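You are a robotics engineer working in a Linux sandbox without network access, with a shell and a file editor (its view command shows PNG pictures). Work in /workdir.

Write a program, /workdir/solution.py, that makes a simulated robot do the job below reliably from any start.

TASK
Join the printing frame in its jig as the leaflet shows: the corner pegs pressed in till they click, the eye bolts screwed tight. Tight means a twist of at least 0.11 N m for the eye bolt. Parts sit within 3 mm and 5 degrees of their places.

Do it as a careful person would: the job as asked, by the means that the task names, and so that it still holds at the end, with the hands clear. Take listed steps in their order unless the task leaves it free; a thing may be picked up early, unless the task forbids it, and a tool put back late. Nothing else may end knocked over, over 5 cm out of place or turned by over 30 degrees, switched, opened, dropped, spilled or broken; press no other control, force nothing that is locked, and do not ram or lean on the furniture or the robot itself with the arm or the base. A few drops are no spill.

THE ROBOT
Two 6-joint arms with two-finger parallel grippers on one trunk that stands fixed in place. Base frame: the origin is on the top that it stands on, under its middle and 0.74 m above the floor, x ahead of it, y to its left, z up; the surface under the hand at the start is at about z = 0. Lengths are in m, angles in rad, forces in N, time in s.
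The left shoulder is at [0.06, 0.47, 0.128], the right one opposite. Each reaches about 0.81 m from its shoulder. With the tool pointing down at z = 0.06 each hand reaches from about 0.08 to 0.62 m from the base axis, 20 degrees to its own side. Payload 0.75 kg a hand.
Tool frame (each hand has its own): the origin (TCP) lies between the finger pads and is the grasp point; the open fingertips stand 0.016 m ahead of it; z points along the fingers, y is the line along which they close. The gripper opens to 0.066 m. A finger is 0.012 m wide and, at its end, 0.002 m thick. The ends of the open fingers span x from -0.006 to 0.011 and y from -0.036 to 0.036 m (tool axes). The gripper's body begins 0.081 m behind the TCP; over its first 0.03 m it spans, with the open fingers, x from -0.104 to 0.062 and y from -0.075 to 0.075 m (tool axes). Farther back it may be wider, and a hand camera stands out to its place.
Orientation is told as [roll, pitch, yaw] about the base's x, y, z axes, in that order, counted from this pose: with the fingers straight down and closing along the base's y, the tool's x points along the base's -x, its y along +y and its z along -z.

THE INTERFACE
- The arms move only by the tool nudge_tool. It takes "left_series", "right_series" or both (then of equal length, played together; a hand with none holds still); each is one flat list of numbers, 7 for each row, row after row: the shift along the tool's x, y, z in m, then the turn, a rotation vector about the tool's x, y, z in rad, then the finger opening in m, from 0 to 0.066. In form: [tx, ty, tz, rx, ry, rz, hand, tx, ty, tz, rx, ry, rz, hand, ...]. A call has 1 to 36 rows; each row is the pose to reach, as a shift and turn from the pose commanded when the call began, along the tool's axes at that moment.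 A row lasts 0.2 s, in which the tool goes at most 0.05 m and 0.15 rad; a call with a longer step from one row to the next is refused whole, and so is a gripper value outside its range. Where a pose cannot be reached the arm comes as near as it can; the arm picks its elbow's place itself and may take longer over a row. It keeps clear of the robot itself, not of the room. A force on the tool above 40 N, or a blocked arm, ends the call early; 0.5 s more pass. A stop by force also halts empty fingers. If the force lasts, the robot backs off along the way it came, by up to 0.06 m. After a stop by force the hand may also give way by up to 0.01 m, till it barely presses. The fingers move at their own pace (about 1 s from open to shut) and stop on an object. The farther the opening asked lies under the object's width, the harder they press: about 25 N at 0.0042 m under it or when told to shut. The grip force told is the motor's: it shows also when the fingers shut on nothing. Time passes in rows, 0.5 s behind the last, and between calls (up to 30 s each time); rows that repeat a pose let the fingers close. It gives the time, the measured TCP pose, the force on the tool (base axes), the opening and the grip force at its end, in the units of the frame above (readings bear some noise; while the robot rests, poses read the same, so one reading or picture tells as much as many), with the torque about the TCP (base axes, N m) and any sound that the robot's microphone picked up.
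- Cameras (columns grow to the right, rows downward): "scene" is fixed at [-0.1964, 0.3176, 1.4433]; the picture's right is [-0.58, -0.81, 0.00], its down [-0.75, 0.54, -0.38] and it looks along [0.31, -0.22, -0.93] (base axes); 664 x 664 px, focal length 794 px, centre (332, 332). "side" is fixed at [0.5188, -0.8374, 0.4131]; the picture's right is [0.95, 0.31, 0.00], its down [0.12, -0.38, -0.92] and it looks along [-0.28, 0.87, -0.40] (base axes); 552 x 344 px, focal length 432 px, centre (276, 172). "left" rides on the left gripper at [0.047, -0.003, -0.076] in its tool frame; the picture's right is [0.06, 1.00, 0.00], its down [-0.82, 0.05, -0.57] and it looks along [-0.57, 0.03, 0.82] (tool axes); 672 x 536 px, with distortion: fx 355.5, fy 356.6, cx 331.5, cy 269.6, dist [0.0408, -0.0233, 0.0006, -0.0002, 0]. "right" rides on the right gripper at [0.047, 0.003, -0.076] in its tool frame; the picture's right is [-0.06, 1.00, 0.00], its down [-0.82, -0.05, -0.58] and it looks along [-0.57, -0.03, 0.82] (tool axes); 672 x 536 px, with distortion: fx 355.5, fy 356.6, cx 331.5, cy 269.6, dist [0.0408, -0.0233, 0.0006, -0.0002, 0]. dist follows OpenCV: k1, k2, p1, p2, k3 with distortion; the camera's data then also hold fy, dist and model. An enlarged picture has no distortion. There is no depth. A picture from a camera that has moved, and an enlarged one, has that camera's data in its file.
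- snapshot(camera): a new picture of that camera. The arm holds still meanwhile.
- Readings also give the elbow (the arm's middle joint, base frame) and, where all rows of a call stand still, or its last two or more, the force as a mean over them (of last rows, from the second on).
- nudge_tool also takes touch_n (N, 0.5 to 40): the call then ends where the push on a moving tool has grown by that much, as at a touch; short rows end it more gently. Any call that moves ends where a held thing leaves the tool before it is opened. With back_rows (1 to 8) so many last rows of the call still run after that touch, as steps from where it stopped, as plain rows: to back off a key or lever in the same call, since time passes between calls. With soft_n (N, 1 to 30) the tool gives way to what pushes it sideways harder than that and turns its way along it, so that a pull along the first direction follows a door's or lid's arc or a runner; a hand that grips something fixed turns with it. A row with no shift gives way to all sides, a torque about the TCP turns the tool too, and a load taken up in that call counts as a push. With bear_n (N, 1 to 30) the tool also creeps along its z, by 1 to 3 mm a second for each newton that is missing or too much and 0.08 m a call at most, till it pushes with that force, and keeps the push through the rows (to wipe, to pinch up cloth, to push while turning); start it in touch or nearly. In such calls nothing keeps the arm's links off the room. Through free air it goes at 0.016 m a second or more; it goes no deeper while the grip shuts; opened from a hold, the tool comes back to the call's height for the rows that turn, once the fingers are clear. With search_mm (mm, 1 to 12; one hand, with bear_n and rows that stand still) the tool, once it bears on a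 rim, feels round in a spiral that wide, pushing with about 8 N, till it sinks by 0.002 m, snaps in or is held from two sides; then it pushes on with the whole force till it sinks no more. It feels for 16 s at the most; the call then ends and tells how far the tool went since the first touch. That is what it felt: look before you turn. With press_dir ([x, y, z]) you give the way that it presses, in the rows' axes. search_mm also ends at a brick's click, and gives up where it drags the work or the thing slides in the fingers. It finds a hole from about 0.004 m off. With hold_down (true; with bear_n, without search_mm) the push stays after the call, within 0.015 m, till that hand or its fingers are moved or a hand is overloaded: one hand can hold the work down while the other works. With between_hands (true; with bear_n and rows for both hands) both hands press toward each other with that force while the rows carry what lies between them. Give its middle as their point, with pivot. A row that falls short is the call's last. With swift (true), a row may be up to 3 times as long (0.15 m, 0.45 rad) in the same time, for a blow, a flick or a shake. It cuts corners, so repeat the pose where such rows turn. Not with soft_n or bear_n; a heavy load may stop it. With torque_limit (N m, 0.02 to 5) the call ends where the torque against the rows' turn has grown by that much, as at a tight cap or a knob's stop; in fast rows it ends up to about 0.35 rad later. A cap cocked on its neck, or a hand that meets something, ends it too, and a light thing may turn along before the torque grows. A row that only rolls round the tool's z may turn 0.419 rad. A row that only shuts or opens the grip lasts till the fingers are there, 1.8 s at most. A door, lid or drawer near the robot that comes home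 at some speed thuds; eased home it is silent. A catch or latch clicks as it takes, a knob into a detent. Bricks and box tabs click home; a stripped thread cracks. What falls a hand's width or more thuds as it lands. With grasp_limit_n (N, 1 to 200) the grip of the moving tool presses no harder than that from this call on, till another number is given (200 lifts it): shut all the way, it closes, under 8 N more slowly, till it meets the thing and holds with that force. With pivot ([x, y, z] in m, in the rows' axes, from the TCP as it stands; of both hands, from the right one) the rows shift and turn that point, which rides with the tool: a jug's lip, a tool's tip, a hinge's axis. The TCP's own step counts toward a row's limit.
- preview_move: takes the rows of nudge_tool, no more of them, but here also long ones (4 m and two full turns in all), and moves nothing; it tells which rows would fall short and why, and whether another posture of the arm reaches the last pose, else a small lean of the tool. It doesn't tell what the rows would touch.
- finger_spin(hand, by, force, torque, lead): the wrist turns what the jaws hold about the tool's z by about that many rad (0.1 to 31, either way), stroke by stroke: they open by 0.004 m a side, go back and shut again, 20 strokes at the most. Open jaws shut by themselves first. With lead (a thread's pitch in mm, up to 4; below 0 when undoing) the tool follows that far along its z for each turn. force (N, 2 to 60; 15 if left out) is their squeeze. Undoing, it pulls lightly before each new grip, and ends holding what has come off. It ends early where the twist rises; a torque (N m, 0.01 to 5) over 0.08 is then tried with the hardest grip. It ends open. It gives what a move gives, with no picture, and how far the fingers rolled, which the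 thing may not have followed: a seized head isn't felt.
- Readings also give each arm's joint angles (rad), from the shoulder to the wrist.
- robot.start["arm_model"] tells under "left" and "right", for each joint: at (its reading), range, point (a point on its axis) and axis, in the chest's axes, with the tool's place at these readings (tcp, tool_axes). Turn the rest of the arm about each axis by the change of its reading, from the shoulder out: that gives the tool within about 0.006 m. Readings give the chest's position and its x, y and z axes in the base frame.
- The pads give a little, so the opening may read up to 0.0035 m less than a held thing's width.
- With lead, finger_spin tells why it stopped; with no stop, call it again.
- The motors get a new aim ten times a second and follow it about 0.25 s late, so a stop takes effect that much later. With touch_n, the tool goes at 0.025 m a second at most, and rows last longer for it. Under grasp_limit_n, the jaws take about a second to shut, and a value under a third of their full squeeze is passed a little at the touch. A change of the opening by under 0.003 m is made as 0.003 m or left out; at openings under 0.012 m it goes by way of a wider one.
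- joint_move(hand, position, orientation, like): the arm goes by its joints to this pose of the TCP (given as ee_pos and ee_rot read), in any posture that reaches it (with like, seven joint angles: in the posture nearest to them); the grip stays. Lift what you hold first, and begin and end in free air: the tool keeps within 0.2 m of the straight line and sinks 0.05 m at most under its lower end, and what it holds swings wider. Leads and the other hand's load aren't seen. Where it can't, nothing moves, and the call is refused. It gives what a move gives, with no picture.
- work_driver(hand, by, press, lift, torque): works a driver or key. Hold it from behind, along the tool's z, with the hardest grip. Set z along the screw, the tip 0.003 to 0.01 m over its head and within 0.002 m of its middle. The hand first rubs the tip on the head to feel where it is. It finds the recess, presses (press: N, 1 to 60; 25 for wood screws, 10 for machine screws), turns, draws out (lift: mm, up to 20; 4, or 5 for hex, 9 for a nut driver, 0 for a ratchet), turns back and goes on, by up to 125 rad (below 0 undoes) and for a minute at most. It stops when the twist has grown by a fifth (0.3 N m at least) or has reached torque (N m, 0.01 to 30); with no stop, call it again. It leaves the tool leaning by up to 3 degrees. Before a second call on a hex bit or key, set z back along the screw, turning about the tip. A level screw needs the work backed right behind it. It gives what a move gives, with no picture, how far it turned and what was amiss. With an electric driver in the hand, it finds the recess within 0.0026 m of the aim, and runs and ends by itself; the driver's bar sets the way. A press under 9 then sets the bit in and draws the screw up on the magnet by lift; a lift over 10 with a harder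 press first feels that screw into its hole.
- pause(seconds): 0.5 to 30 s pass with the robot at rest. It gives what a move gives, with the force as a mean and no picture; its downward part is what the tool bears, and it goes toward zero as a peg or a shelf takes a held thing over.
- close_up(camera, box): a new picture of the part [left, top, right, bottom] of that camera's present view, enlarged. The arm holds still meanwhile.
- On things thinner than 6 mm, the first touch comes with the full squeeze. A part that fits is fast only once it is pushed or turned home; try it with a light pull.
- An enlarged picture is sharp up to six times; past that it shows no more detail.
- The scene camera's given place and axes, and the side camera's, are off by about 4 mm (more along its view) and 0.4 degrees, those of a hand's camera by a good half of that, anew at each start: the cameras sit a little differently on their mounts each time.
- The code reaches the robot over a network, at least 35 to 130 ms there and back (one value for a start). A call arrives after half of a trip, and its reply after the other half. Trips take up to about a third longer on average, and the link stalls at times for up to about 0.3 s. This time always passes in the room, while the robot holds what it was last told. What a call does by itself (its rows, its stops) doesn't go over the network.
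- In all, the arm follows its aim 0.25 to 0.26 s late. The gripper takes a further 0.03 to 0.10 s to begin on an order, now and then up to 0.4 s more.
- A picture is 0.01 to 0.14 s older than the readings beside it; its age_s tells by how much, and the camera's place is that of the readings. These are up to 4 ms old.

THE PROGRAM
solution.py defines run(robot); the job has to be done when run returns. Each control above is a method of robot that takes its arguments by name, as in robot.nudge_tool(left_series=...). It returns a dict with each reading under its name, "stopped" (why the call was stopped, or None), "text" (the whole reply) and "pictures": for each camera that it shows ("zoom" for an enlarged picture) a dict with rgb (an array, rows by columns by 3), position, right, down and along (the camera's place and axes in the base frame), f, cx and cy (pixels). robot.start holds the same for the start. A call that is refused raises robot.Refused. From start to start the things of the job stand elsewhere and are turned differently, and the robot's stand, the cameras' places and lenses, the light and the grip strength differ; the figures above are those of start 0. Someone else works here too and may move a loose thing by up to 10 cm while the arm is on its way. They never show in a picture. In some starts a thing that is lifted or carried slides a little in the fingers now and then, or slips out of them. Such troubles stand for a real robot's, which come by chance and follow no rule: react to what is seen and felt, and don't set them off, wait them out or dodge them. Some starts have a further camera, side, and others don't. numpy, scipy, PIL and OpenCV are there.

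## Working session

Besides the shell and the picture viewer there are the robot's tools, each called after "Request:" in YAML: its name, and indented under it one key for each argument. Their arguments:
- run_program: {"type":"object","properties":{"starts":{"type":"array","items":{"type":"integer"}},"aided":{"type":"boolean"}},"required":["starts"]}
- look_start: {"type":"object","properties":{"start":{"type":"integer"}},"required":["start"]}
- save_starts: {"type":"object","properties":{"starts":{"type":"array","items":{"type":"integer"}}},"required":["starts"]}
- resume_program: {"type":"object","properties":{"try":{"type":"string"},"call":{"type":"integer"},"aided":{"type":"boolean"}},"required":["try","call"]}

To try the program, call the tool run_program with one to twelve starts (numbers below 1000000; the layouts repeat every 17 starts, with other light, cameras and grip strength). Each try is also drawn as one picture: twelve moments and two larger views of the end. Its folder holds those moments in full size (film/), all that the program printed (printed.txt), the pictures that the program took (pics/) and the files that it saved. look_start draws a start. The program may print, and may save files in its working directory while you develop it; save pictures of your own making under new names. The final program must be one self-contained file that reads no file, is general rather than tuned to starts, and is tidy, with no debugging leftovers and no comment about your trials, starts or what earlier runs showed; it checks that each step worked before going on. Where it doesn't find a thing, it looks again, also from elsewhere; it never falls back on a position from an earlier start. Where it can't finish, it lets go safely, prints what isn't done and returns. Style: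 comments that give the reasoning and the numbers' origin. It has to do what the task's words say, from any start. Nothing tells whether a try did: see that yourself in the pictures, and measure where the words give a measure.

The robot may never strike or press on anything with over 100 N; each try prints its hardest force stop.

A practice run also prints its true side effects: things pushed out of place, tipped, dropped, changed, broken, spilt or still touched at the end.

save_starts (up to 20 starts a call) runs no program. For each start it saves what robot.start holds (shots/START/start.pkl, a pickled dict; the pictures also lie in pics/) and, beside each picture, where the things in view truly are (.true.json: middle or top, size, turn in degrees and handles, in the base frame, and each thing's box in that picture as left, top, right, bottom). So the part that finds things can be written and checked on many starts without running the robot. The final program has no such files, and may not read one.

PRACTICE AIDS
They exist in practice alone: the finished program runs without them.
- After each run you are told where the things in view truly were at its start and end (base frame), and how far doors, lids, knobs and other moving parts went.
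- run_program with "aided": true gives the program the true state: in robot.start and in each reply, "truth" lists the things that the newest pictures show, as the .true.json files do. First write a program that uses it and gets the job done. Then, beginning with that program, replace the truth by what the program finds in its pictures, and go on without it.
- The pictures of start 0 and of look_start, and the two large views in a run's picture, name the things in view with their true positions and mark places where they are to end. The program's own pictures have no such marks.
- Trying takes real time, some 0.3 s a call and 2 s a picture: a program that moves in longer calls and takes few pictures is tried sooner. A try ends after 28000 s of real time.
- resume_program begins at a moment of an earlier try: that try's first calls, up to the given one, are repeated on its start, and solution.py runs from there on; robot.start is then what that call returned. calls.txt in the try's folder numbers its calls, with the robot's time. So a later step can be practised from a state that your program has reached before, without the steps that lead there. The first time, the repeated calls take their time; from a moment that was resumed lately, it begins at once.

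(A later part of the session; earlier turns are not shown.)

View /tmp/a.png

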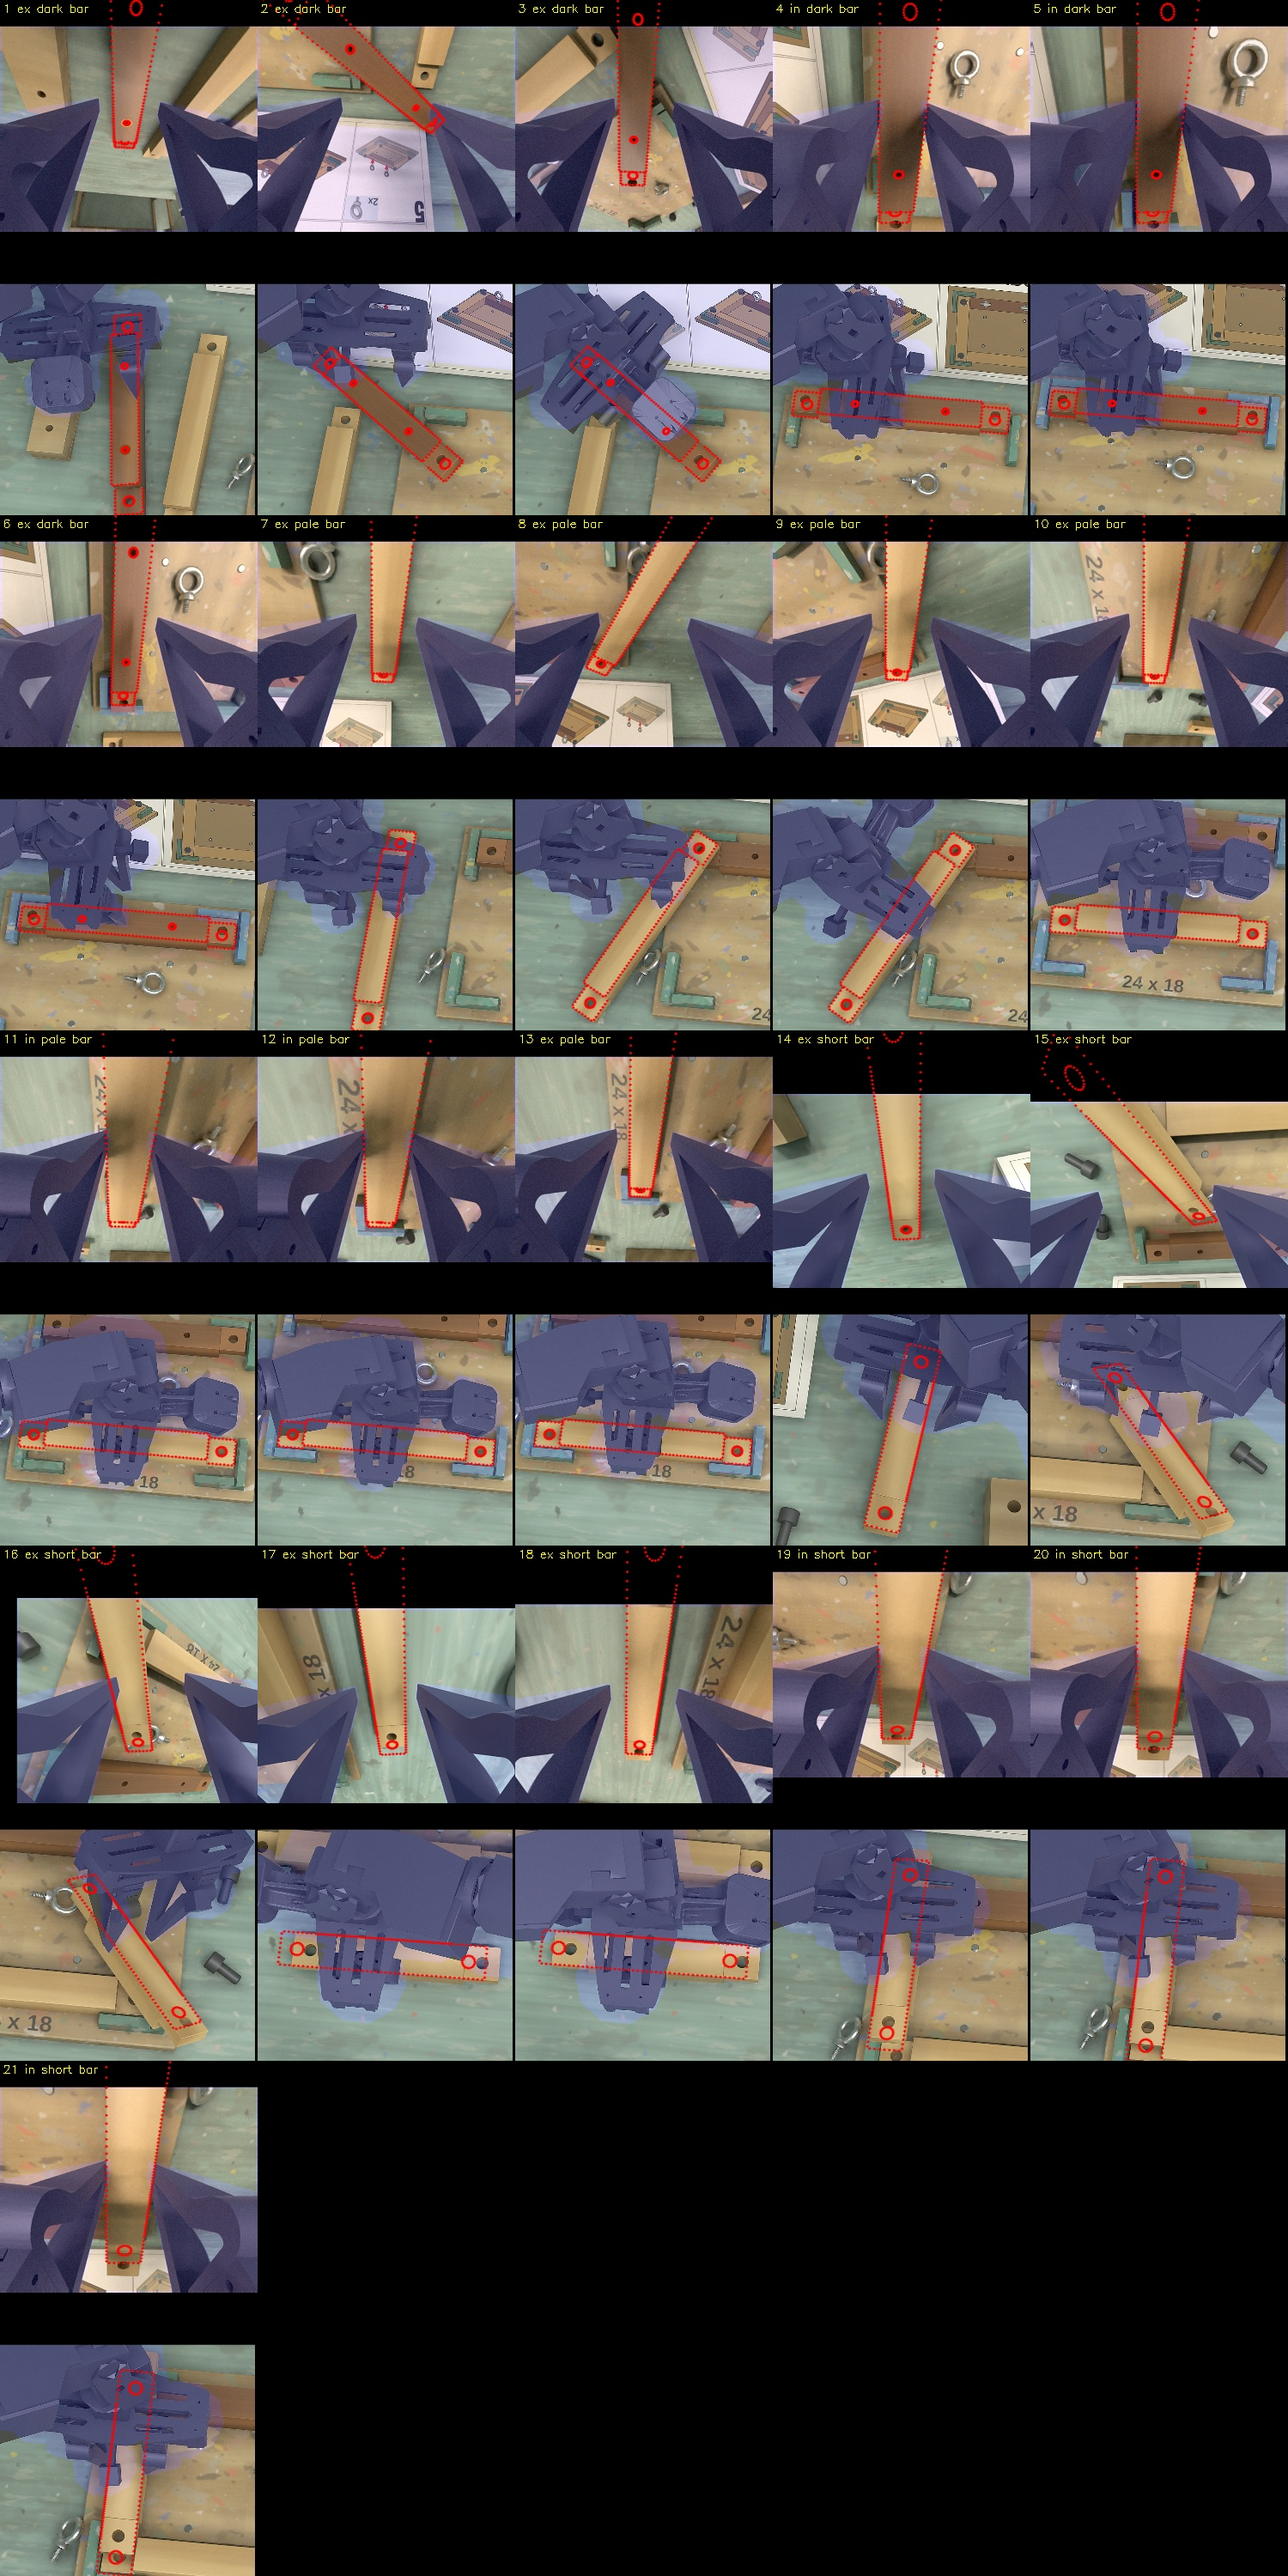

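```bash
cd /workdir/dev; cat parts/c_vision.py; sed -n 1,260p parts/d_shapes.py
```

```text
# ---------------------------------------------------------------- pictures

def blur(image, sigma):
    return cv2.GaussianBlur(image, (0, 0), sigma)


def disc(radius):
    return cv2.getStructuringElement(cv2.MORPH_ELLIPSE, (2 * int(radius) + 1,) * 2)


def grow(mask, radius):
    return cv2.dilate(mask.astype(np.uint8), disc(radius)) > 0


def shrink(mask, radius):
    return cv2.erode(mask.astype(np.uint8), disc(radius)) > 0


def median(image, seen, width):
    """A median filter over the seen pixels: the others become black and white in turn."""
    chequer = (np.indices(seen.shape).sum(0) % 2 * 255).T
    filled = np.where(seen.T, np.clip(image, 0, 255).T, chequer).T
    return cv2.medianBlur(np.ascontiguousarray(filled, np.uint8), int(width) | 1).astype(np.float32)


def opponents(colours):
    """Logarithms of brightness, of red over green and of yellow over blue."""
    r, g, b = np.moveaxis(np.log(colours + 8), -1, 0)
    return np.stack([(r + g + b) / 3, 1.5 * (r - g), (r + g) / 2 - b], -1)


def ground_grid(low, high, cell, z=0.0):
    """Points of a level plane; as a picture, its columns follow x and its rows y."""
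    x, y = np.meshgrid(np.arange(low[0], high[0], cell, dtype=np.float32),
                       np.arange(low[1], high[1], cell, dtype=np.float32))
    return np.stack([x, y, np.full_like(x, z)], -1)


class View:
    """A pinhole picture and the pose of its camera. hidden marks pixels that the robot covers."""

    def __init__(self, rgb, focal, centre, T):
        self.rgb, self.focal, self.centre, self.T = rgb, focal, np.asarray(centre, float), T
        self.hidden = np.zeros(rgb.shape[:2], np.uint8)

    @classmethod
    def of(cls, picture):
        # The given centre counts from the picture's corner, arrays from the first pixel's middle.
        f, centre = picture["f"], np.array([picture["cx"], picture["cy"]]) - 0.5
        axes = np.array([picture["right"], picture["down"], picture["along"]]).T
        T = pose(Rotation.from_matrix(axes).as_matrix(), picture["position"])
        view = cls(np.ascontiguousarray(picture["rgb"]), f, centre, T)
        if picture.get("dist") is not None:
            K = np.array([[f, 0, centre[0]], [0, f, centre[1]], [0, 0, 1]])
            lens = K.copy()
            lens[1, 1] = picture.get("fy", f)
            maps = cv2.initUndistortRectifyMap(lens, np.array(picture["dist"], float), None, K,
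                                               view.hidden.shape[::-1], cv2.CV_32FC1)
            view.rgb = cv2.remap(view.rgb, *maps, cv2.INTER_CUBIC, borderMode=cv2.BORDER_REPLICATE)
            view.hidden = cv2.remap(view.hidden, *maps, cv2.INTER_NEAREST, borderValue=1)
        return view

    @property
    def eye(self):
        return self.T[:3, 3]

    def project(self, points):
        local = (np.asarray(points) - self.eye) @ self.T[:3, :3]
        return local[..., :2] / np.maximum(local[..., 2:], 1e-3) * self.focal + self.centre

    def on_plane(self, pixels, z):
        xy = (np.asarray(pixels, float) - self.centre) / self.focal
        rays = xy @ self.T[:3, :2].T + self.T[:3, 2]
        return self.eye + rays * (z - self.eye[2]) / np.minimum(rays[..., 2:], -1e-3)

    def scale(self, point):
        """Pixels to the metre at that point."""
        return self.focal / max((point - self.eye) @ self.T[:3, 2], 0.02)

    def sample(self, pixels):
        """Colours at a 2-D array of pixel positions, and which of them are really seen."""
        pixels = np.clip(pixels, -9, 9999).astype(np.float32)
        colours = cv2.remap(self.rgb, pixels, None, cv2.INTER_LINEAR,
                            borderMode=cv2.BORDER_REPLICATE)
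        hidden = cv2.remap(self.hidden, pixels, None, cv2.INTER_NEAREST, borderValue=1)
        return colours.astype(np.float32), hidden == 0

    def without(self, bodies, margin=0):
        view = copy.copy(self)
        view.hidden = self.hidden.copy()
        view.hide(bodies, margin)
        return view

    def covered(self, bodies, margin):
        """A mask of what the bodies cover."""
        return View(self.rgb, self.focal, self.centre, self.T).without(bodies, margin).hidden > 0

    def softened(self, sigma):
        """A copy that may be sampled sparsely without aliasing."""
        view = copy.copy(self)
        if sigma > 0.6:
            view.rgb = blur(self.rgb, sigma)
        return view

    def look_at(self, points):
        return self.sample(self.project(points))

    def hide(self, bodies, margin=0):
        """Mark what convex bodies (each given by its corners) cover."""
        for corners in bodies:
            depth = (corners - self.eye) @ self.T[:3, 2] - 0.01
            front, back = depth > 0, depth <= 0
            if not front.any():
                continue
            # What lies behind the camera is cut off, 1 cm ahead of it.
            share = (depth[front, None] / (depth[front, None] - depth[back]))[..., None]
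            cut = corners[front, None] * (1 - share) + corners[back] * share
            pixels = self.project(np.vstack([corners[front], cut.reshape(-1, 3)]))
            hull = cv2.convexHull(np.clip(pixels, -3e4, 3e4).round().astype(np.int32))
            cv2.fillConvexPoly(self.hidden, hull, 1)
            if margin:
                cv2.polylines(self.hidden, [hull], True, 1, 2 * margin)


def plan_view(eye, low, high, cell):
    """A blank view from the same eye, looking straight down, to paste several pictures into."""
    size = np.ceil(np.subtract(high, low) / cell).astype(int)
    centre = ((eye[0] - low[0]) / cell, (high[1] - eye[1]) / cell)
    view = View(np.zeros((size[1], size[0], 3), np.uint8), eye[2] / cell, centre,
                pose(np.diag([1.0, -1.0, -1.0]), eye))
    view.hidden[:] = 1
    return view


def paste(plan, view):
    """Both share one eye, so a homography maps one on the other whatever the depth."""
    rows, columns = view.hidden.shape
    corners = np.float32([[0, 0], [columns, 0], [columns, rows], [0, rows]])
    H = cv2.getPerspectiveTransform(corners, np.float32(plan.project(view.on_plane(corners, 0))))
    size = plan.hidden.shape[::-1]
    seen = shrink(cv2.warpPerspective(1 - view.hidden, H, size, flags=cv2.INTER_NEAREST), 2)
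    plan.rgb[seen] = cv2.warpPerspective(view.rgb, H, size, flags=cv2.INTER_CUBIC)[seen]
    plan.hidden[seen] = 0


def grain(colours, usable):
    """The fine pattern of a surface, free of exposure, colour cast and soft shadows.

    Band-passed logarithms of brightness and of two colour ratios; tanh keeps a few hard edges
    from outvoting the faint streaks and paint spots.
    """
    weight = usable.astype(np.float32)
    channels = opponents(colours) * weight[..., None]
    fine, wide = (blur(channels, s) / (blur(weight, s)[..., None] + 1e-3) for s in (1.0, 5.0))
    return np.tanh((fine - wide) / 0.06) * weight[..., None]


def match_patches(first, second, usable, reach, half=18, stride=18):
    """Where patches of first lie in second: (row, column, shift, sharpness of the peak)."""
    found = []
    share = cv2.blur(usable.astype(np.float32), (2 * half + 1,) * 2)
    edge = half + reach
    for i in range(edge, len(first) - edge, stride):
        for j in range(edge, first.shape[1] - edge, stride):
            if share[i, j] < 0.65 or not usable[i, j]:
                continue
            score = cv2.matchTemplate(second[i - edge:i + edge + 1, j - edge:j + edge + 1],
                                      first[i - half:i + half + 1, j - half:j + half + 1],
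                                      cv2.TM_CCORR_NORMED)
            _, best, _, (u, v) = cv2.minMaxLoc(score)
            if best < 0.4 or min(u, v) == 0 or max(u, v) == 2 * reach:
                continue
            s = score[v - 1:v + 2, u - 1:u + 2].astype(float)
            cross = (s[0, 2] + s[2, 0] - s[0, 0] - s[2, 2]) / 4
            bend = np.array([[2 * best - s[1, 0] - s[1, 2], cross],
                             [cross, 2 * best - s[0, 1] - s[2, 1]]])
            if np.linalg.det(bend) > 1e-6:
                slope = np.array([s[1, 2] - s[1, 0], s[2, 1] - s[0, 1]]) / 2
                offset = np.array([u, v]) - reach + np.clip(np.linalg.solve(bend, slope), -1, 1)
                found.append((i, j, offset, np.linalg.cholesky(bend / (1.1 - best)).T))
    return found


# ---------------------------------------------------------------- shapes, and fitting them
# Each solid gives its distance field and the edges that an eye may see, as rows of
# [point, direction of the edge, direction out of the solid], all in the thing's own axes.

LEVEL = np.array([0.003, 0.003, 1e-5, 1e-5, 1e-5, 0.03])  # the slack of a thing that lies flat


def best_of(fits):
    return max(fits, key=lambda fit: fit[1])


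def circle(count):
    angle = (np.arange(count) + 0.5) * 2 * np.pi / count
    return np.stack([np.cos(angle), np.sin(angle), 0 * angle], 1)


def line_edge(a, b, outward, spacing):
    count = max(2, int(norm(np.subtract(b, a)) / spacing))
    points = a + np.outer((np.arange(count) + 0.5) / count, np.subtract(b, a))
    return np.c_[points, np.tile(np.r_[unit(np.subtract(b, a)), outward], (count, 1))]


def box_corners(low, high):
    return np.array([[x, y, z] for x in (low[0], high[0]) for y in (low[1], high[1])
                     for z in (low[2], high[2])], float)


class Block:
    """Only the edges of its top are used: those at its foot drown in contact shadow."""

    def __init__(self, a, b, sides=(X, -X, Y, -Y)):
        self.middle, self.half = np.add(a, b) / 2, np.abs(np.subtract(b, a)) / 2
        self.corners = box_corners(a, b)
        rows = []
        for side in sides:
            centre, along = self.middle + (side + Z) * self.half, np.cross(Z, side) * self.half
            rows.append(line_edge(centre - along, centre + along, side, 0.004))
        self.rows = np.vstack(rows)

    def distance(self, points):
        d = np.abs(points - self.middle) - self.half
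        return norm(np.maximum(d, 0), axis=-1) + np.minimum(d.max(-1), 0)

    def edges(self, eye):
        return self.rows


class Rod:
    """A convex body of revolution about z, given by its profile as (z, radius) pairs."""

    def __init__(self, *profile):
        self.z, self.r = np.array(profile).T
        self.corners = np.vstack([circle(12) * r + Z * z for z, r in profile])
        # The faces from bottom to top: their normals as (outward, upward), and their offsets.
        self.faces = np.vstack([(0, -1), unit(np.c_[np.diff(self.z), -np.diff(self.r)]), (0, 1)])
        self.offsets = (self.faces * np.c_[self.r, self.z][np.r_[0, :len(self.z)]]).sum(1)

    def distance(self, points):
        section = np.stack([np.hypot(points[..., 0], points[..., 1]), points[..., 2]], -1)
        return (section @ self.faces.T - self.offsets).max(-1)

    def skin(self, spacing):
        return revolved([(self.z[0], 0), *zip(self.z, self.r), (self.z[-1], 0)], spacing)

    def edges(self, eye):
        rows, aside = [], np.hypot(*eye[:2])
        for k, (z, r) in enumerate(zip(self.z, self.r)):
            # A rim is outline where just one of its two faces is turned to the eye.
            n, faces = circle(int(r / 0.00022)), self.faces[k:k + 2]
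            facing = np.outer(n @ eye, faces[:, 0]) + eye[2] * faces[:, 1] > self.offsets[k:k + 2]
            n = n[facing[:, 0] != facing[:, 1]]
            rows.append(np.c_[n * r + Z * z, np.cross(Z, n), n * faces[:, 0].sum() + Z * faces[:, 1].sum()])
            grazing = self.offsets[k] - eye[2] * faces[0, 1]
            if k and z - self.z[k - 1] > 0.002 and abs(grazing) < aside * faces[0, 0]:
                for way in (-1, 1):
                    n = turn(Z * (heading(eye) + way * np.arccos(grazing / aside / faces[0, 0])))[:, 0]
                    rows.append(line_edge(n * self.r[k - 1] + Z * self.z[k - 1], n * r + Z * z,
                                          n * faces[0, 0] + Z * faces[0, 1], 0.0013))
        return np.vstack(rows)


class Ring:
    """A torus in the x-z plane."""

    def __init__(self, height, radius, wire):
        self.middle, self.radius, self.wire = Z * height, radius, wire
        rim = self.middle + circle(12)[:, [0, 2, 1]] * (radius + wire)
        self.corners = np.vstack([rim + Y * wire, rim - Y * wire])

    def distance(self, points):
        p = points - self.middle
        return np.hypot(np.hypot(p[..., 0], p[..., 2]) - self.radius, p[..., 1]) - self.wire

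    def skin(self, spacing):
        section = circle(20)[np.r_[:20, 0], 1::-1] * self.wire + (0, self.radius)
        return revolved(section, spacing)[:, [0, 2, 1, 3, 5, 4]] + np.r_[self.middle, 0, 0, 0]

    def edges(self, eye):
        out = circle(36)[:, [0, 2, 1]]
        core, along = self.middle + out * self.radius, np.cross(out, Y)
        n = unit(np.cross(along, eye - core))
        return np.vstack([np.c_[core + way * n * self.wire, along, way * n] for way in (1, -1)])


class Shape:
    """Solids, round holes in their tops as (x, y, z, radius), and whether it is all black."""
    # How far it may have slid along, and turned about, the axes of a hand that holds it.
    GRIPPED = (0.003, 0.0007, 0.003, 0.02, 0.1, 0.02)

    def __init__(self, solids, holes=(), black=False):
        self.solids, self.black = solids, black
        self.holes = np.array(holes, float).reshape(-1, 4)
        self.corners = np.vstack([solid.corners for solid in solids])
        self.middle = (self.corners.min(0) + self.corners.max(0)) / 2
        self.radius = norm(self.corners - self.middle, axis=1).max()
        spread = np.vstack([self.corners * (share, 1, 1) for share in (1, 0.8, 0.5, 0.2)])
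        self.balls = np.c_[spread, np.zeros(len(spread))]  # points all over it, for collisions

    def distance(self, points):
        return np.min([solid.distance(points) for solid in self.solids], 0)

    def edges(self, eye):
        """Visible edges; a last column is 1 where the inner side is known to be the darker."""
        rows = np.vstack([solid.edges(eye) for solid in self.solids])
        rows = np.c_[rows, np.full(len(rows), float(self.black))]
        n = circle(20)
        rows = np.vstack([rows] + [np.c_[hole[:3] + n * hole[3], np.cross(Z, n), n, np.ones(20)]
                                   for hole in self.holes])
        steps = np.r_[0, np.geomspace(0.001, 0.04, 14)]
        if self.black:  # black on black doesn't show either
            steps = np.r_[steps, -steps]
        sight = rows[:, :3] + steps[:, None, None] * unit(eye - rows[:, :3])
        return rows[self.distance(sight).min(0) > -0.0002]

    def in_sight(self, T, view):
        return view.look_at(carry(T, self.balls[None, :, :3]))[1].mean()

    def at_rest(self):
        return np.eye(4)

    def grounded(self, R):
        """Its pose when turned by R, with its middle over the origin and its lowest point at 0."""
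        T = pose(R) @ shift(-self.middle)
        return shift(-Z * carry(T, self.corners)[:, 2].min()) @ T

    def likenesses(self, T):
        """Poses that a fit may have mistaken for one another."""
        return [T]

    def leans(self, T):
        """Whether it lies otherwise than on level ground."""
        return False

    def slack(self, askew):
        return LEVEL + askew * np.array([0, 0, 0.004, 0.15, 0.15, 0])

    def refit(self, start, views):
        """Like fit; but where it leans or suits poorly, it is sought in all attitudes."""
        askew = self.leans(start)
        fit = self.fit(self.fit(start, views, self.slack(askew))[0], views, self.slack(askew))
        if askew or fit[1] < 1:
            other = self.find(views, start, True)
            return other if other[1] > fit[1] + 0.1 * (not askew) else fit
        return fit

    def fit_held(self, start, views, slack):
        return self.fit(start, views, slack)

    def fit(self, start, views, slack):
        """Its pose near start, a merit (1 leaves no doubt: for wood, 60 % of the edges met), and
        the share of it that is in sight."""
        T, met, sighted = fit_edges(self, start, views, slack)
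        return T, met / 0.6, sighted


class Bar(Shape):
    """A bar that is dropped may land on any of its four long faces."""

    def __init__(self, blocks, holes):
        super().__init__(blocks, holes)
        # For each quarter turn: the axes in which it then stands level, and its shape in them.
        self.faces = [(np.eye(4), Shape(blocks, holes))]
        for quarter in (1, 2, 3):
            T = self.grounded(turn(X * quarter * np.pi / 2))
            rolled = [Block(*carry(T, block.corners[[0, -1]])) for block in blocks]
            through = [(x, 0, BAR + LAP - z, r) for x, _, z, r in holes[:2] if quarter == 2]
            self.faces.append((inv(T), Shape(rolled, through)))

    def quarter(self, T):
        return int(round(np.arctan2(T[2, 1], T[2, 2]) / (np.pi / 2)))

    def leans(self, T):
        return between(T[2, :3] @ self.faces[self.quarter(T)][0][:3, :3], Z) > 0.02

    def find(self, views, near, askew):
        """The best fit from poses round near, which differ in ways that one view can hardly tell."""
        turns = [near[:3, 0] * roll + np.cross(Z, near[:3, 0]) * pitch
                 for roll in (0, 0.3, -0.3) for pitch in (0, 0.06, -0.06)]
        return best_of(self.fit(nudged(near @ shift(self.middle), np.r_[Z * up, step]) @ shift(-self.middle),
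                                views, self.slack(askew)) for up in (0, 0.006, -0.006) for step in turns)

    def fit(self, start, views, slack):
        axes, shape = self.faces[self.quarter(start)]
        T, merit, sighted = shape.fit(start @ axes, views, slack)
        return T @ inv(axes), merit, sighted


class Mouth:
    """The rim of a dark hole."""
    middle = np.zeros(3)

    def __init__(self, radius):
        n = circle(40)
        self.rows = np.c_[n * radius, np.cross(Z, n), n, np.ones(len(n))]

    def edges(self, eye):
        return self.rows


ROUGH, FINE = 0.001, 0.0005  # pixel sizes for seeking and for fitting small parts


class Cutout(View):
    """The part of a view round a point, resampled to cell metres a pixel."""

    def __init__(self, view, middle, radius, cell):
        self.cell, zoom, half = cell, view.scale(middle) * cell, int(radius / cell)
        pixels = view.project(middle) + ground_grid((-half, -half), (half, half), 1)[..., :2] * zoom
        self.seen = view.sample(pixels)[1]
        colours = np.mean([view.sample(pixels + 0.4 * zoom * way[:2])[0] for way in circle(4)], 0)
        super().__init__(colours, view.focal / zoom, (view.centre - pixels[0, 0]) / zoom, view.T)

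    def best_shift(self, pattern, template, reach):
        """The shift in pixels at which the template explains most of the pattern, and how much."""
        template = np.float32(template[reach:-reach, reach:-reach])
        gain = (2 * cv2.matchTemplate(np.float32(pattern), template, cv2.TM_CCORR)
                - cv2.matchTemplate(np.float32(self.seen), template ** 2, cv2.TM_CCORR))
        _, best, _, at = cv2.minMaxLoc(gain)
        return np.subtract(at, reach), best


def revolved(profile, spacing):
    """Rows of [point, normal times area] all over a body of revolution about z."""
    rows = []
    for a, b in zip(np.array(profile), np.array(profile)[1:]):
        steps = int(np.ceil(norm(b - a) / spacing))
        for z, r in a + np.outer(np.arange(steps) + 0.5, b - a) / steps:
            n = circle(int(np.ceil(2 * np.pi * r / spacing)))
            dz, dr = (b - a) / steps * 2 * np.pi * r / len(n)
            rows.append(np.c_[n * r + Z * z, n * dz - Z * dr])
    return np.vstack(rows)


class SmallPart(Shape):
    """A peg or a bolt. It may lie any way, so it is sought by drawing it whole, in a few kinds
    of shading, and comparing their best blend with the picture."""

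    def __init__(self, solids, black):
        super().__init__(solids, black=black)
```

```bash
cd /workdir/dev; sed -n 260,553p parts/d_shapes.py
```

```text
        super().__init__(solids, black=black)
        self.head, self.skins = Shape(solids[1:], black=black), {}
        for cell in (ROUGH, FINE):
            skin = np.vstack([solid.skin(0.8 * cell) for solid in solids])
            self.skins[cell] = skin[self.distance(skin[:, :3]) > -0.0002]

    def lying(self, head, yaw, rise=0.0, roll=0.0):
        """Its pose on its side, with its head toward yaw and raised by rise more than usual."""
        R = turn(Z * yaw) @ turn(-Y * (self.RISE + rise)) @ np.array([Y, Z, X]).T @ turn(Z * roll)
        return pose(R, head) @ shift(-Z * self.HEAD)

    def at_rest(self):
        return self.lying(Z * self.HEAD_HEIGHT, 0)

    def shadings(self, T, cutout, soft):
        """Pictures of it: plain, the shank alone, the x, y and z of the direction that it mirrors,
        the ceiling lamp's glint, and the shadow round it."""
        skin, size = self.skins[cutout.cell], len(cutout.seen)
        sight = unit(cutout.eye - carry(T, self.middle))
        skin = skin[skin[:, 3:] @ (sight @ T[:3, :3]) > 0]
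        points, area, shank = carry(T, skin[:, :3]), skin[:, 3:] @ T[:3, :3].T, skin[:, 2] < self.SHANK
        u, v = np.clip(cutout.project(points).round(), 0, size - 1).astype(int).T
        at, near = v * size + u, points @ sight
        nearest = np.full(size * size, -np.inf)
        np.maximum.at(nearest, at, near)
        cover = area @ sight / cutout.cell ** 2 * (near > nearest[at] - 0.003)
        normal = unit(area)
        mirrored = 2 * (normal @ sight)[:, None] * normal - sight
        glint = (1 - 0.5 * shank) / (1 + np.exp((0.8 - mirrored[:, 2]) / 0.06))
        kinds = [1, shank, *mirrored.T, glint]
        layers = np.stack([np.bincount(at, cover * kind, size * size) for kind in kinds], -1)
        layers = blur(layers.reshape(size, size, -1).astype(np.float32), soft)
        shadow = blur(layers[..., 0], 0.002 / cutout.cell) * (1 - layers[..., 0])
        return np.dstack([layers, shadow])

    def search(self, views, poses, reach, count):
        """Slide each of the poses across each view by up to reach; gives those that suit best."""
        head, n, ranked = carry(poses[0], Z * self.HEAD), int(reach / ROUGH), []
        cutouts = [Cutout(view, head, self.HEAD + 0.004 + reach, ROUGH) for view in views]
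        patterns = [self.pattern(cutout)[..., 0] for cutout in cutouts]
        # Pixels for each metre of a shift. The last row keeps the height where one view leaves it open.
        J = np.vstack([(c.project(head + ROUGH * np.eye(3)) - c.project(head)).T for c in cutouts]
                      + [0.05 * Z]) / ROUGH
        solve = np.linalg.pinv(J)
        for T in poses:
            peaks = [cutout.best_shift(pattern, self.shadings(T, cutout, 1) @ self.BLEND * 0.8, n)
                     for cutout, pattern in zip(cutouts, patterns)]
            offsets = np.append([offset for offset, _ in peaks], 0)
            discord = norm(offsets - J @ solve @ offsets)
            ranked.append((sum(score for _, score in peaks) / (1 + (discord / 5) ** 2), shift(solve @ offsets) @ T))
        return [T for _, T in sorted(ranked, key=lambda entry: -entry[0])[:count]]

    def find(self, views, near, askew):
        """The best fit with its head within a centimetre of where it is in the pose near."""
        poses = [self.lying(carry(near, Z * self.HEAD), yaw, *lean) for yaw in rad(range(0, 360, 15))
                 for lean in (self.LEANS if askew else [(0, 0)])]
        return best_of(self.fit(T, views, self.slack(askew)) for T in self.search(views, poses, 0.011, 3 + 2 * askew))

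    def leans(self, T):
        return np.hypot(T[2, 2] - np.sin(self.RISE), 0 if self.black else T[2, 0]) > 0.22

    def slack(self, askew):
        return np.array([0.003, 0.003, 0.001, 0.07, 0.07, 0.15]) * (3 if askew else 1)


class Peg(SmallPart):
    SHANK, HEAD, LENGTH = 0.022, 0.028, 0.034  # from its tip
    ENTRY = 0.015  # it slides 16 mm into its hole, through both bars, before it has to be pressed
    HOLE = 0.0055  # its hole's radius
    RISE, HEAD_HEIGHT = rad(11), 0.010  # as it lies on its tip and its head's rim
    BLEND = np.eye(7)[0]
    LEANS = [(rise, 0) for rise in rad((-101, -60, -40, -20, 0, 22, 48, 79))]
    # How a hand may take it: its tilts, and (where on the axis, turned by, width, cost). Beside a
    # wall, only the shank or the two ends can be got at.
    TILTS = (0, 0.3, -0.3, 0.55, -0.45, -0.55, -0.65)
    SITES = [(HEAD, 0, 0.018, 0), (0.012, 0, 0.01, 1), (0.017, np.pi / 2, 0.035, 1.5)]

    def __init__(self):
        super().__init__([Rod((0, 0.004), (0.001, 0.0049), (0.024, 0.0049)),
                          Rod((0.022, 0.0089), (0.033, 0.0089), (0.034, 0.008))], black=True)

    def pattern(self, cutout):
        """How like each pixel is to the blackest spot near the middle. Shadows differ in hue."""
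        colours, half = blur(cutout.rgb, 0.002 / cutout.cell), len(cutout.seen) // 2
        near = cutout.seen & (np.hypot(*(np.indices(cutout.seen.shape) - half)) < 0.012 / cutout.cell)
        black = colours.reshape(-1, 3)[(colours.max(-1) + np.ptp(colours, axis=-1) + 999 * ~near).argmin()]
        unlike = (opponents(cutout.rgb) - opponents(black)) / (0.8, 0.13, 0.2)
        return np.exp(-(unlike ** 2).sum(-1, keepdims=True) ** 2) * cutout.seen[..., None]

    def fit(self, start, views, slack):
        """Black plastic has a crisp outline. A merit of 1 (80 % of it met) leaves no doubt.

        The fit may settle on the shadow's edge instead, so a poor one is begun again near by.
        """
        fits = []
        for step in (np.zeros(3), *circle(6) @ views[0].T[:3, :3].T * 0.0025):
            T, met, sighted = fit_edges(self, start, views, slack, first=step)
            fits.append((T, met / 0.8 * min(1, sighted / 0.5), sighted))
            if fits[-1][1] > 1.1:
                break
        return best_of(fits)


class EyeBolt(SmallPart):
    SHANK, HEAD, LENGTH = 0.0135, 0.0317, 0.046  # from its tip
    ENTRY = 0.008  # its thread takes hold some 7 mm down the insert
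    HOLE, EYE = 0.0033, 0.028  # the insert's radius, and the width of its eye
    RISE, HEAD_HEIGHT = rad(-10), 0.0066  # as it lies on its collar and its eye
    BLEND = np.array([0.22, -0.2, -0.23, -0.15, 0.8, -0.1, -1.4])  # its usual shading
    GRIPPED = (0.002, 0.0007, 0.0015, 0.06, 0.1, 0.06)
    LEANS = [(rise, roll) for rise in (-1.1, -0.7, -0.3, 0.1, 0.5) for roll in (-1, -0.5, 0, 0.5, 1, 1.6)]
    TILTS = (0, 0.3, -0.3, 0.55, -0.55, -0.7, -0.75)
    SITES = [(HEAD, 0, EYE, 0), (HEAD, 0.6, EYE, 0.8), (HEAD, -0.6, EYE, 0.8), (0.006, 0, 0.005, 1)]

    def __init__(self):
        super().__init__([Rod((0, 0.0018), (0.0013, 0.0029), (0.015, 0.0029)),
                          Rod((self.SHANK, 0.0078), (0.0153, 0.0076), (0.0195, 0.0042)),
                          Ring(self.HEAD, 0.0112, 0.0031)], black=False)

    def likenesses(self, T):
        """The eye is round, so a fit may get it right and yet lay the shank on its shadow."""
        return [T @ pose(turn(Y * angle), Z * self.HEAD) @ shift(-Z * self.HEAD)
                for angle in (0, 0.1, -0.1, 0.2, -0.2, 0.32, -0.32)]

    fit_held = Shape.fit  # between the black fingers it mirrors them, and has an outline

    def refit(self, start, views):
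        """Its shading and its outline may each mislead, but seldom both; so both are to judge."""
        slack = self.slack(False)
        fits = [self.fit(T, views, slack) for T in (start, *self.likenesses(super().refit(start, views)[0]))]
        return best_of((T, (merit + self.fit_held(T, views, slack / 3)[1]) / 2, sighted) for T, merit, sighted in fits)

    def pattern(self, cutout):
        """What stands out from a median twice as wide as its wire: that takes away the ground and
        the straight edges of bigger things. Contrasts over 30 % count for little more."""
        ground = median(cutout.rgb, cutout.seen, 0.016 / cutout.cell)
        return np.tanh((opponents(cutout.rgb) - opponents(ground)) / 0.3) * cutout.seen[..., None]

    def fit(self, start, views, slack):
        """Polished steel mirrors the bench, so its outline fades and its glints pose as edges:
        it is fitted by drawing, in the blend of shadings that suits best. A merit of 1 (the usual
        blend explains 42 % of the light and dark) leaves no doubt."""
        if start[2, 2] > 0.9:
            return super().fit(start, views, slack)
        basis = np.diag(slack) if np.ndim(slack) == 1 else np.asarray(slack)
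        centred, back = start @ shift(self.middle), shift(-self.middle)
        cutouts = [Cutout(view, centred[:3, 3], 0.03, FINE) for view in views]
        patterns, x = [self.pattern(cutout) for cutout in cutouts], np.zeros(basis.shape[1])
        probes = np.diag(0.0004 / norm(basis.T * (1, 1, 1, 0.015, 0.015, 0.015), axis=1))
        for soft in (3, 3, 2, 2, 1.5, 1.2):
            information, pull, merits = np.eye(len(x)), -x, []
            for cutout, pattern in zip(cutouts, patterns):
                drawn = [self.shadings(nudged(centred, basis @ (x + step)) @ back, cutout, soft)
                         for step in (0 * x, *probes, *-probes)]
                near = grow(drawn[0][..., 0] > 0.2, 6) & cutout.seen
                layers, pattern = drawn[0][near], blur(pattern, soft - 0.5)[near]
                solve = np.linalg.solve(layers.T @ layers + 40 * np.eye(layers.shape[1]), layers.T)
                usual, light = layers @ self.BLEND, pattern[:, 0]
                blend = np.outer(self.BLEND, X) + solve @ (pattern - np.outer(usual, X))
                miss = pattern - layers @ blend
                J = np.stack([(a[near] - b[near]) @ blend / (2 * size) for a, b, size
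                              in zip(drawn[1:], drawn[1 + len(x):], probes.diagonal())])
                J = (J - 0.7 * layers @ (solve @ J)).reshape(len(x), -1)
                # The pattern is good to 0.2, and some 25 neighbouring pixels share their errors.
                w = 1 / (1 + (miss.ravel() / 0.3) ** 2) / (25 * 0.2 ** 2)
                information, pull = information + J * w @ J.T, pull + J * w @ miss.ravel()
                merits.append((usual @ light, usual @ usual, light @ light + 0.02 * len(light)))
            x += np.linalg.solve(information, pull)
        T, (shared, expected, present) = nudged(centred, basis @ x) @ back, np.sum(merits, 0)
        sighted = max(self.in_sight(T, view) for view in views)
        return T, shared * abs(shared) / (expected * present + 1) / 0.42 * min(1, sighted / 0.75), sighted


def edge_field(rgb, hidden):
    """Edge directions as complex numbers of the doubled angle, faint and strong ones alike."""
    logs = np.log(blur(rgb.astype(np.float32), 0.9) + 15)
    slope = cv2.Sobel(logs, -1, 1, 0) + 1j * cv2.Sobel(logs, -1, 0, 1)
    field = (slope ** 2).sum(-1) * ~grow(hidden, 2)
    return field / (np.abs(field) + 0.15)


def seek_edges(view, points, along, outward, polar, reach):
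    """Look for the best colour step across each edge, up to reach pixels to either side.

    Gives the pixel found, the edge's normal in the picture, the step's strength (0 where
    there is none) and whether the edge is in sight at all.
    """
    pixels = view.project(points)
    normal = unit(view.project(points + along * 1e-4) - pixels)[:, ::-1] * (1, -1)
    facing = ((view.project(points + outward * 1e-4) - pixels) * normal).sum(1)
    normal *= np.where(facing < 0, -1, 1)[:, None]
    offsets = np.arange(-np.ceil(reach) - 2, np.ceil(reach) + 2.1, 0.5)
    across = pixels[:, None] + offsets[:, None] * normal[:, None]
    colours, seen = view.sample(across)
    for way in (-1.2, 1.2):  # three scan lines side by side tame the sensor's grain
        colours += view.sample(across + way * (normal[:, ::-1] * (1, -1))[:, None])[0]
    slope = ndimage.gaussian_filter1d(np.log(colours + 60), 1.6, axis=1, order=1)
    strength = np.where(polar[:, None] > 0, slope.sum(-1) / np.sqrt(3), norm(slope, axis=-1))
    peak = (strength >= np.roll(strength, 1, 1)) & (strength > np.roll(strength, -1, 1))
    peak &= ndimage.minimum_filter1d(seen, 7, axis=1) & (np.abs(offsets) <= reach)
    merit = np.where(peak, strength, 0)
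    k = np.clip((np.minimum(merit, 0.2) * np.exp(-(offsets / reach) ** 2)).argmax(1), 1,
                len(offsets) - 2)
    i = np.arange(len(k))
    a, b, c = strength[i, k - 1], strength[i, k], strength[i, k + 1]
    offset = offsets[k] + 0.25 * np.clip((c - a) / np.maximum(2 * b - a - c, 1e-6), -1, 1)
    middle = len(offsets) // 2
    return pixels + offset[:, None] * normal, normal, merit[i, k], seen[:, middle - 3:middle + 4].all(1)


def fit_edges(shape, start, views, slack, reaches=(0.003, 0.002, 0.0012, 0.0008, 0.0008), first=(0, 0, 0)):
    """Pull a shape's edges onto the pictures' edges, looking less far (reaches, m) each round.

    slack is how far the pose may be from start (one sigma): a 6 x n matrix whose columns are
    steps of the shape's middle as for nudged(), or just its diagonal. Gives the pose, the share
    of the edges in sight that were met, and the share that is in sight in the best view.
    """
    basis = np.diag(slack) if np.ndim(slack) == 1 else np.asarray(slack)
    centred, back = start @ shift(shape.middle), shift(-shape.middle)
    x = np.linalg.solve(basis[:3].T @ basis[:3] + 1e-6 * np.eye(basis.shape[1]), basis[:3].T @ first)
    for reach in reaches:
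        T = nudged(centred, basis @ x) @ back
        middle, rows, sighted, share = carry(T, shape.middle), [], 0, 0
        for view in views:
            edges = shape.edges(carry(inv(T), view.eye))
            points, scale = carry(T, edges[:, :3]), view.scale(middle)
            found, normal, strength, seen = seek_edges(
                view, points, edges[:, 3:6] @ T[:3, :3].T, edges[:, 6:9] @ T[:3, :3].T,
                edges[:, 9], max(reach * scale, 2.0))
            pixels = view.project(points)
            pull = np.stack([((view.project(points + 1e-5 * axis) - pixels) * normal).sum(1)
                             for axis in np.eye(3)], 1) / 1e-5
            miss = ((found - pixels) * normal).sum(1)
            # An edge is good to half a pixel, and the model to a quarter of a millimetre.
            noise = np.hypot(0.5, 0.00025 * scale)
            block = np.c_[np.c_[pull, np.cross(points - middle, pull)] @ basis, miss] / noise
            weight = np.clip((strength - 0.008) / 0.02, 0, 1) * seen
            rows.append(np.c_[block, weight])
            sighted, share = sighted + seen.sum(), max(share, seen.mean())
        rows = np.vstack(rows)
        J, miss, weight = rows[:, :-2], rows[:, -2], rows[:, -1]
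        step = np.zeros_like(x)
        for width in (max(1.5, reach / 0.0005), max(1.5, reach / 0.001), max(1.2, reach / 0.0015)):
            # Neighbouring edge points share their errors, so four count as one.
            w = 0.25 * weight / (1 + ((miss - J @ step) / width) ** 2) ** 2
            step = np.linalg.solve(J.T @ (J * w[:, None]) + np.eye(len(x)), J.T @ (w * miss) - x)
        x += step
    met = (weight * (np.abs(miss - J @ step) < 1.5)).sum()
    return nudged(centred, basis @ x) @ back, met / max(sighted, 1), share


# The parts, measured in enlarged pictures. Bars, holders and the jig have their origin under
# their middle and their length along x; pegs and bolts have it at their tip and z to their head.
BOARD, STOP, BAR, LAP, WIDTH = 0.012, 0.028, 0.024, 0.012, 0.030
TOP = BOARD + BAR  # of the joined frame


def long_bar(inserts):
    ends = [Block((way * 0.09, -0.015, 0), (way * 0.12, 0.015, LAP), (way * X, Y, -Y))
            for way in (1, -1)]
    return Bar([Block((-0.09, -0.015, 0), (0.09, 0.015, BAR))] + ends,
               [(x, 0, LAP, Peg.HOLE) for x in (0.105, -0.105)] + [(x, 0, BAR, EyeBolt.HOLE) for x in inserts])


def jig_shape():
    solids = [Block((-0.145, -0.115, 0), (0.145, 0.115, BOARD))]
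    for corner in box_corners((-1, -1, 1), (1, 1, 1))[::2]:
        x, y = corner[0] * X, corner[1] * Y
        solids += [Block(corner * (0.121, 0.045, BOARD), corner * (0.133, 0.103, STOP), (x, y, -y)),
                   Block(corner * (0.075, 0.091, BOARD), corner * (0.121, 0.103, STOP), (-x, y))]
    return Shape(solids)


SHAPES = {
    "pale bar": long_bar(()),
    "dark bar": long_bar((0.05, -0.05)),
    "short bar": Bar([Block((-0.09, -0.015, LAP), (0.09, 0.015, BAR)),
                      Block((-0.06, -0.015, 0), (0.06, 0.015, BAR), (Y,))],
                     [(x, 0, BAR, Peg.HOLE) for x in (0.075, -0.075)]),
    "peg holder": Bar([Block((-0.1, -0.02, 0), (0.1, 0.02, 0.03))],
                        [(x, 0, 0.03, 0.0058) for x in (0.075, -0.075, 0.025, -0.025)]),
    "bolt holder": Bar([Block((-0.06, -0.02, 0), (0.06, 0.02, 0.024))],
                         [(x, 0, 0.024, 0.0038) for x in (0.0325, -0.0325)]),
    "peg": Peg(),
    "bolt": EyeBolt(),
    "jig": jig_shape(),
    # Obstacles, drawn generously. The leaflet's y runs up its face; the mast leans back.
    "leaflet": Shape([Block((-0.225, 0, -0.012), (0.225, 0.345, 0.006)),
                      Block((-0.235, 0.04, 0), (0.235, 0.345, 0.018))]),
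    "mast": Shape([Rod((0, 0.065), (0.1, 0.065), (0.6, 0.05))]),
    "stand": Shape([Rod((0, 0.12), (0.02, 0.12)), Rod((0, 0.085), (0.16, 0.085))]),
    "clutter": Shape([Rod((0, 0.075), (0.1, 0.075))]),
}
```

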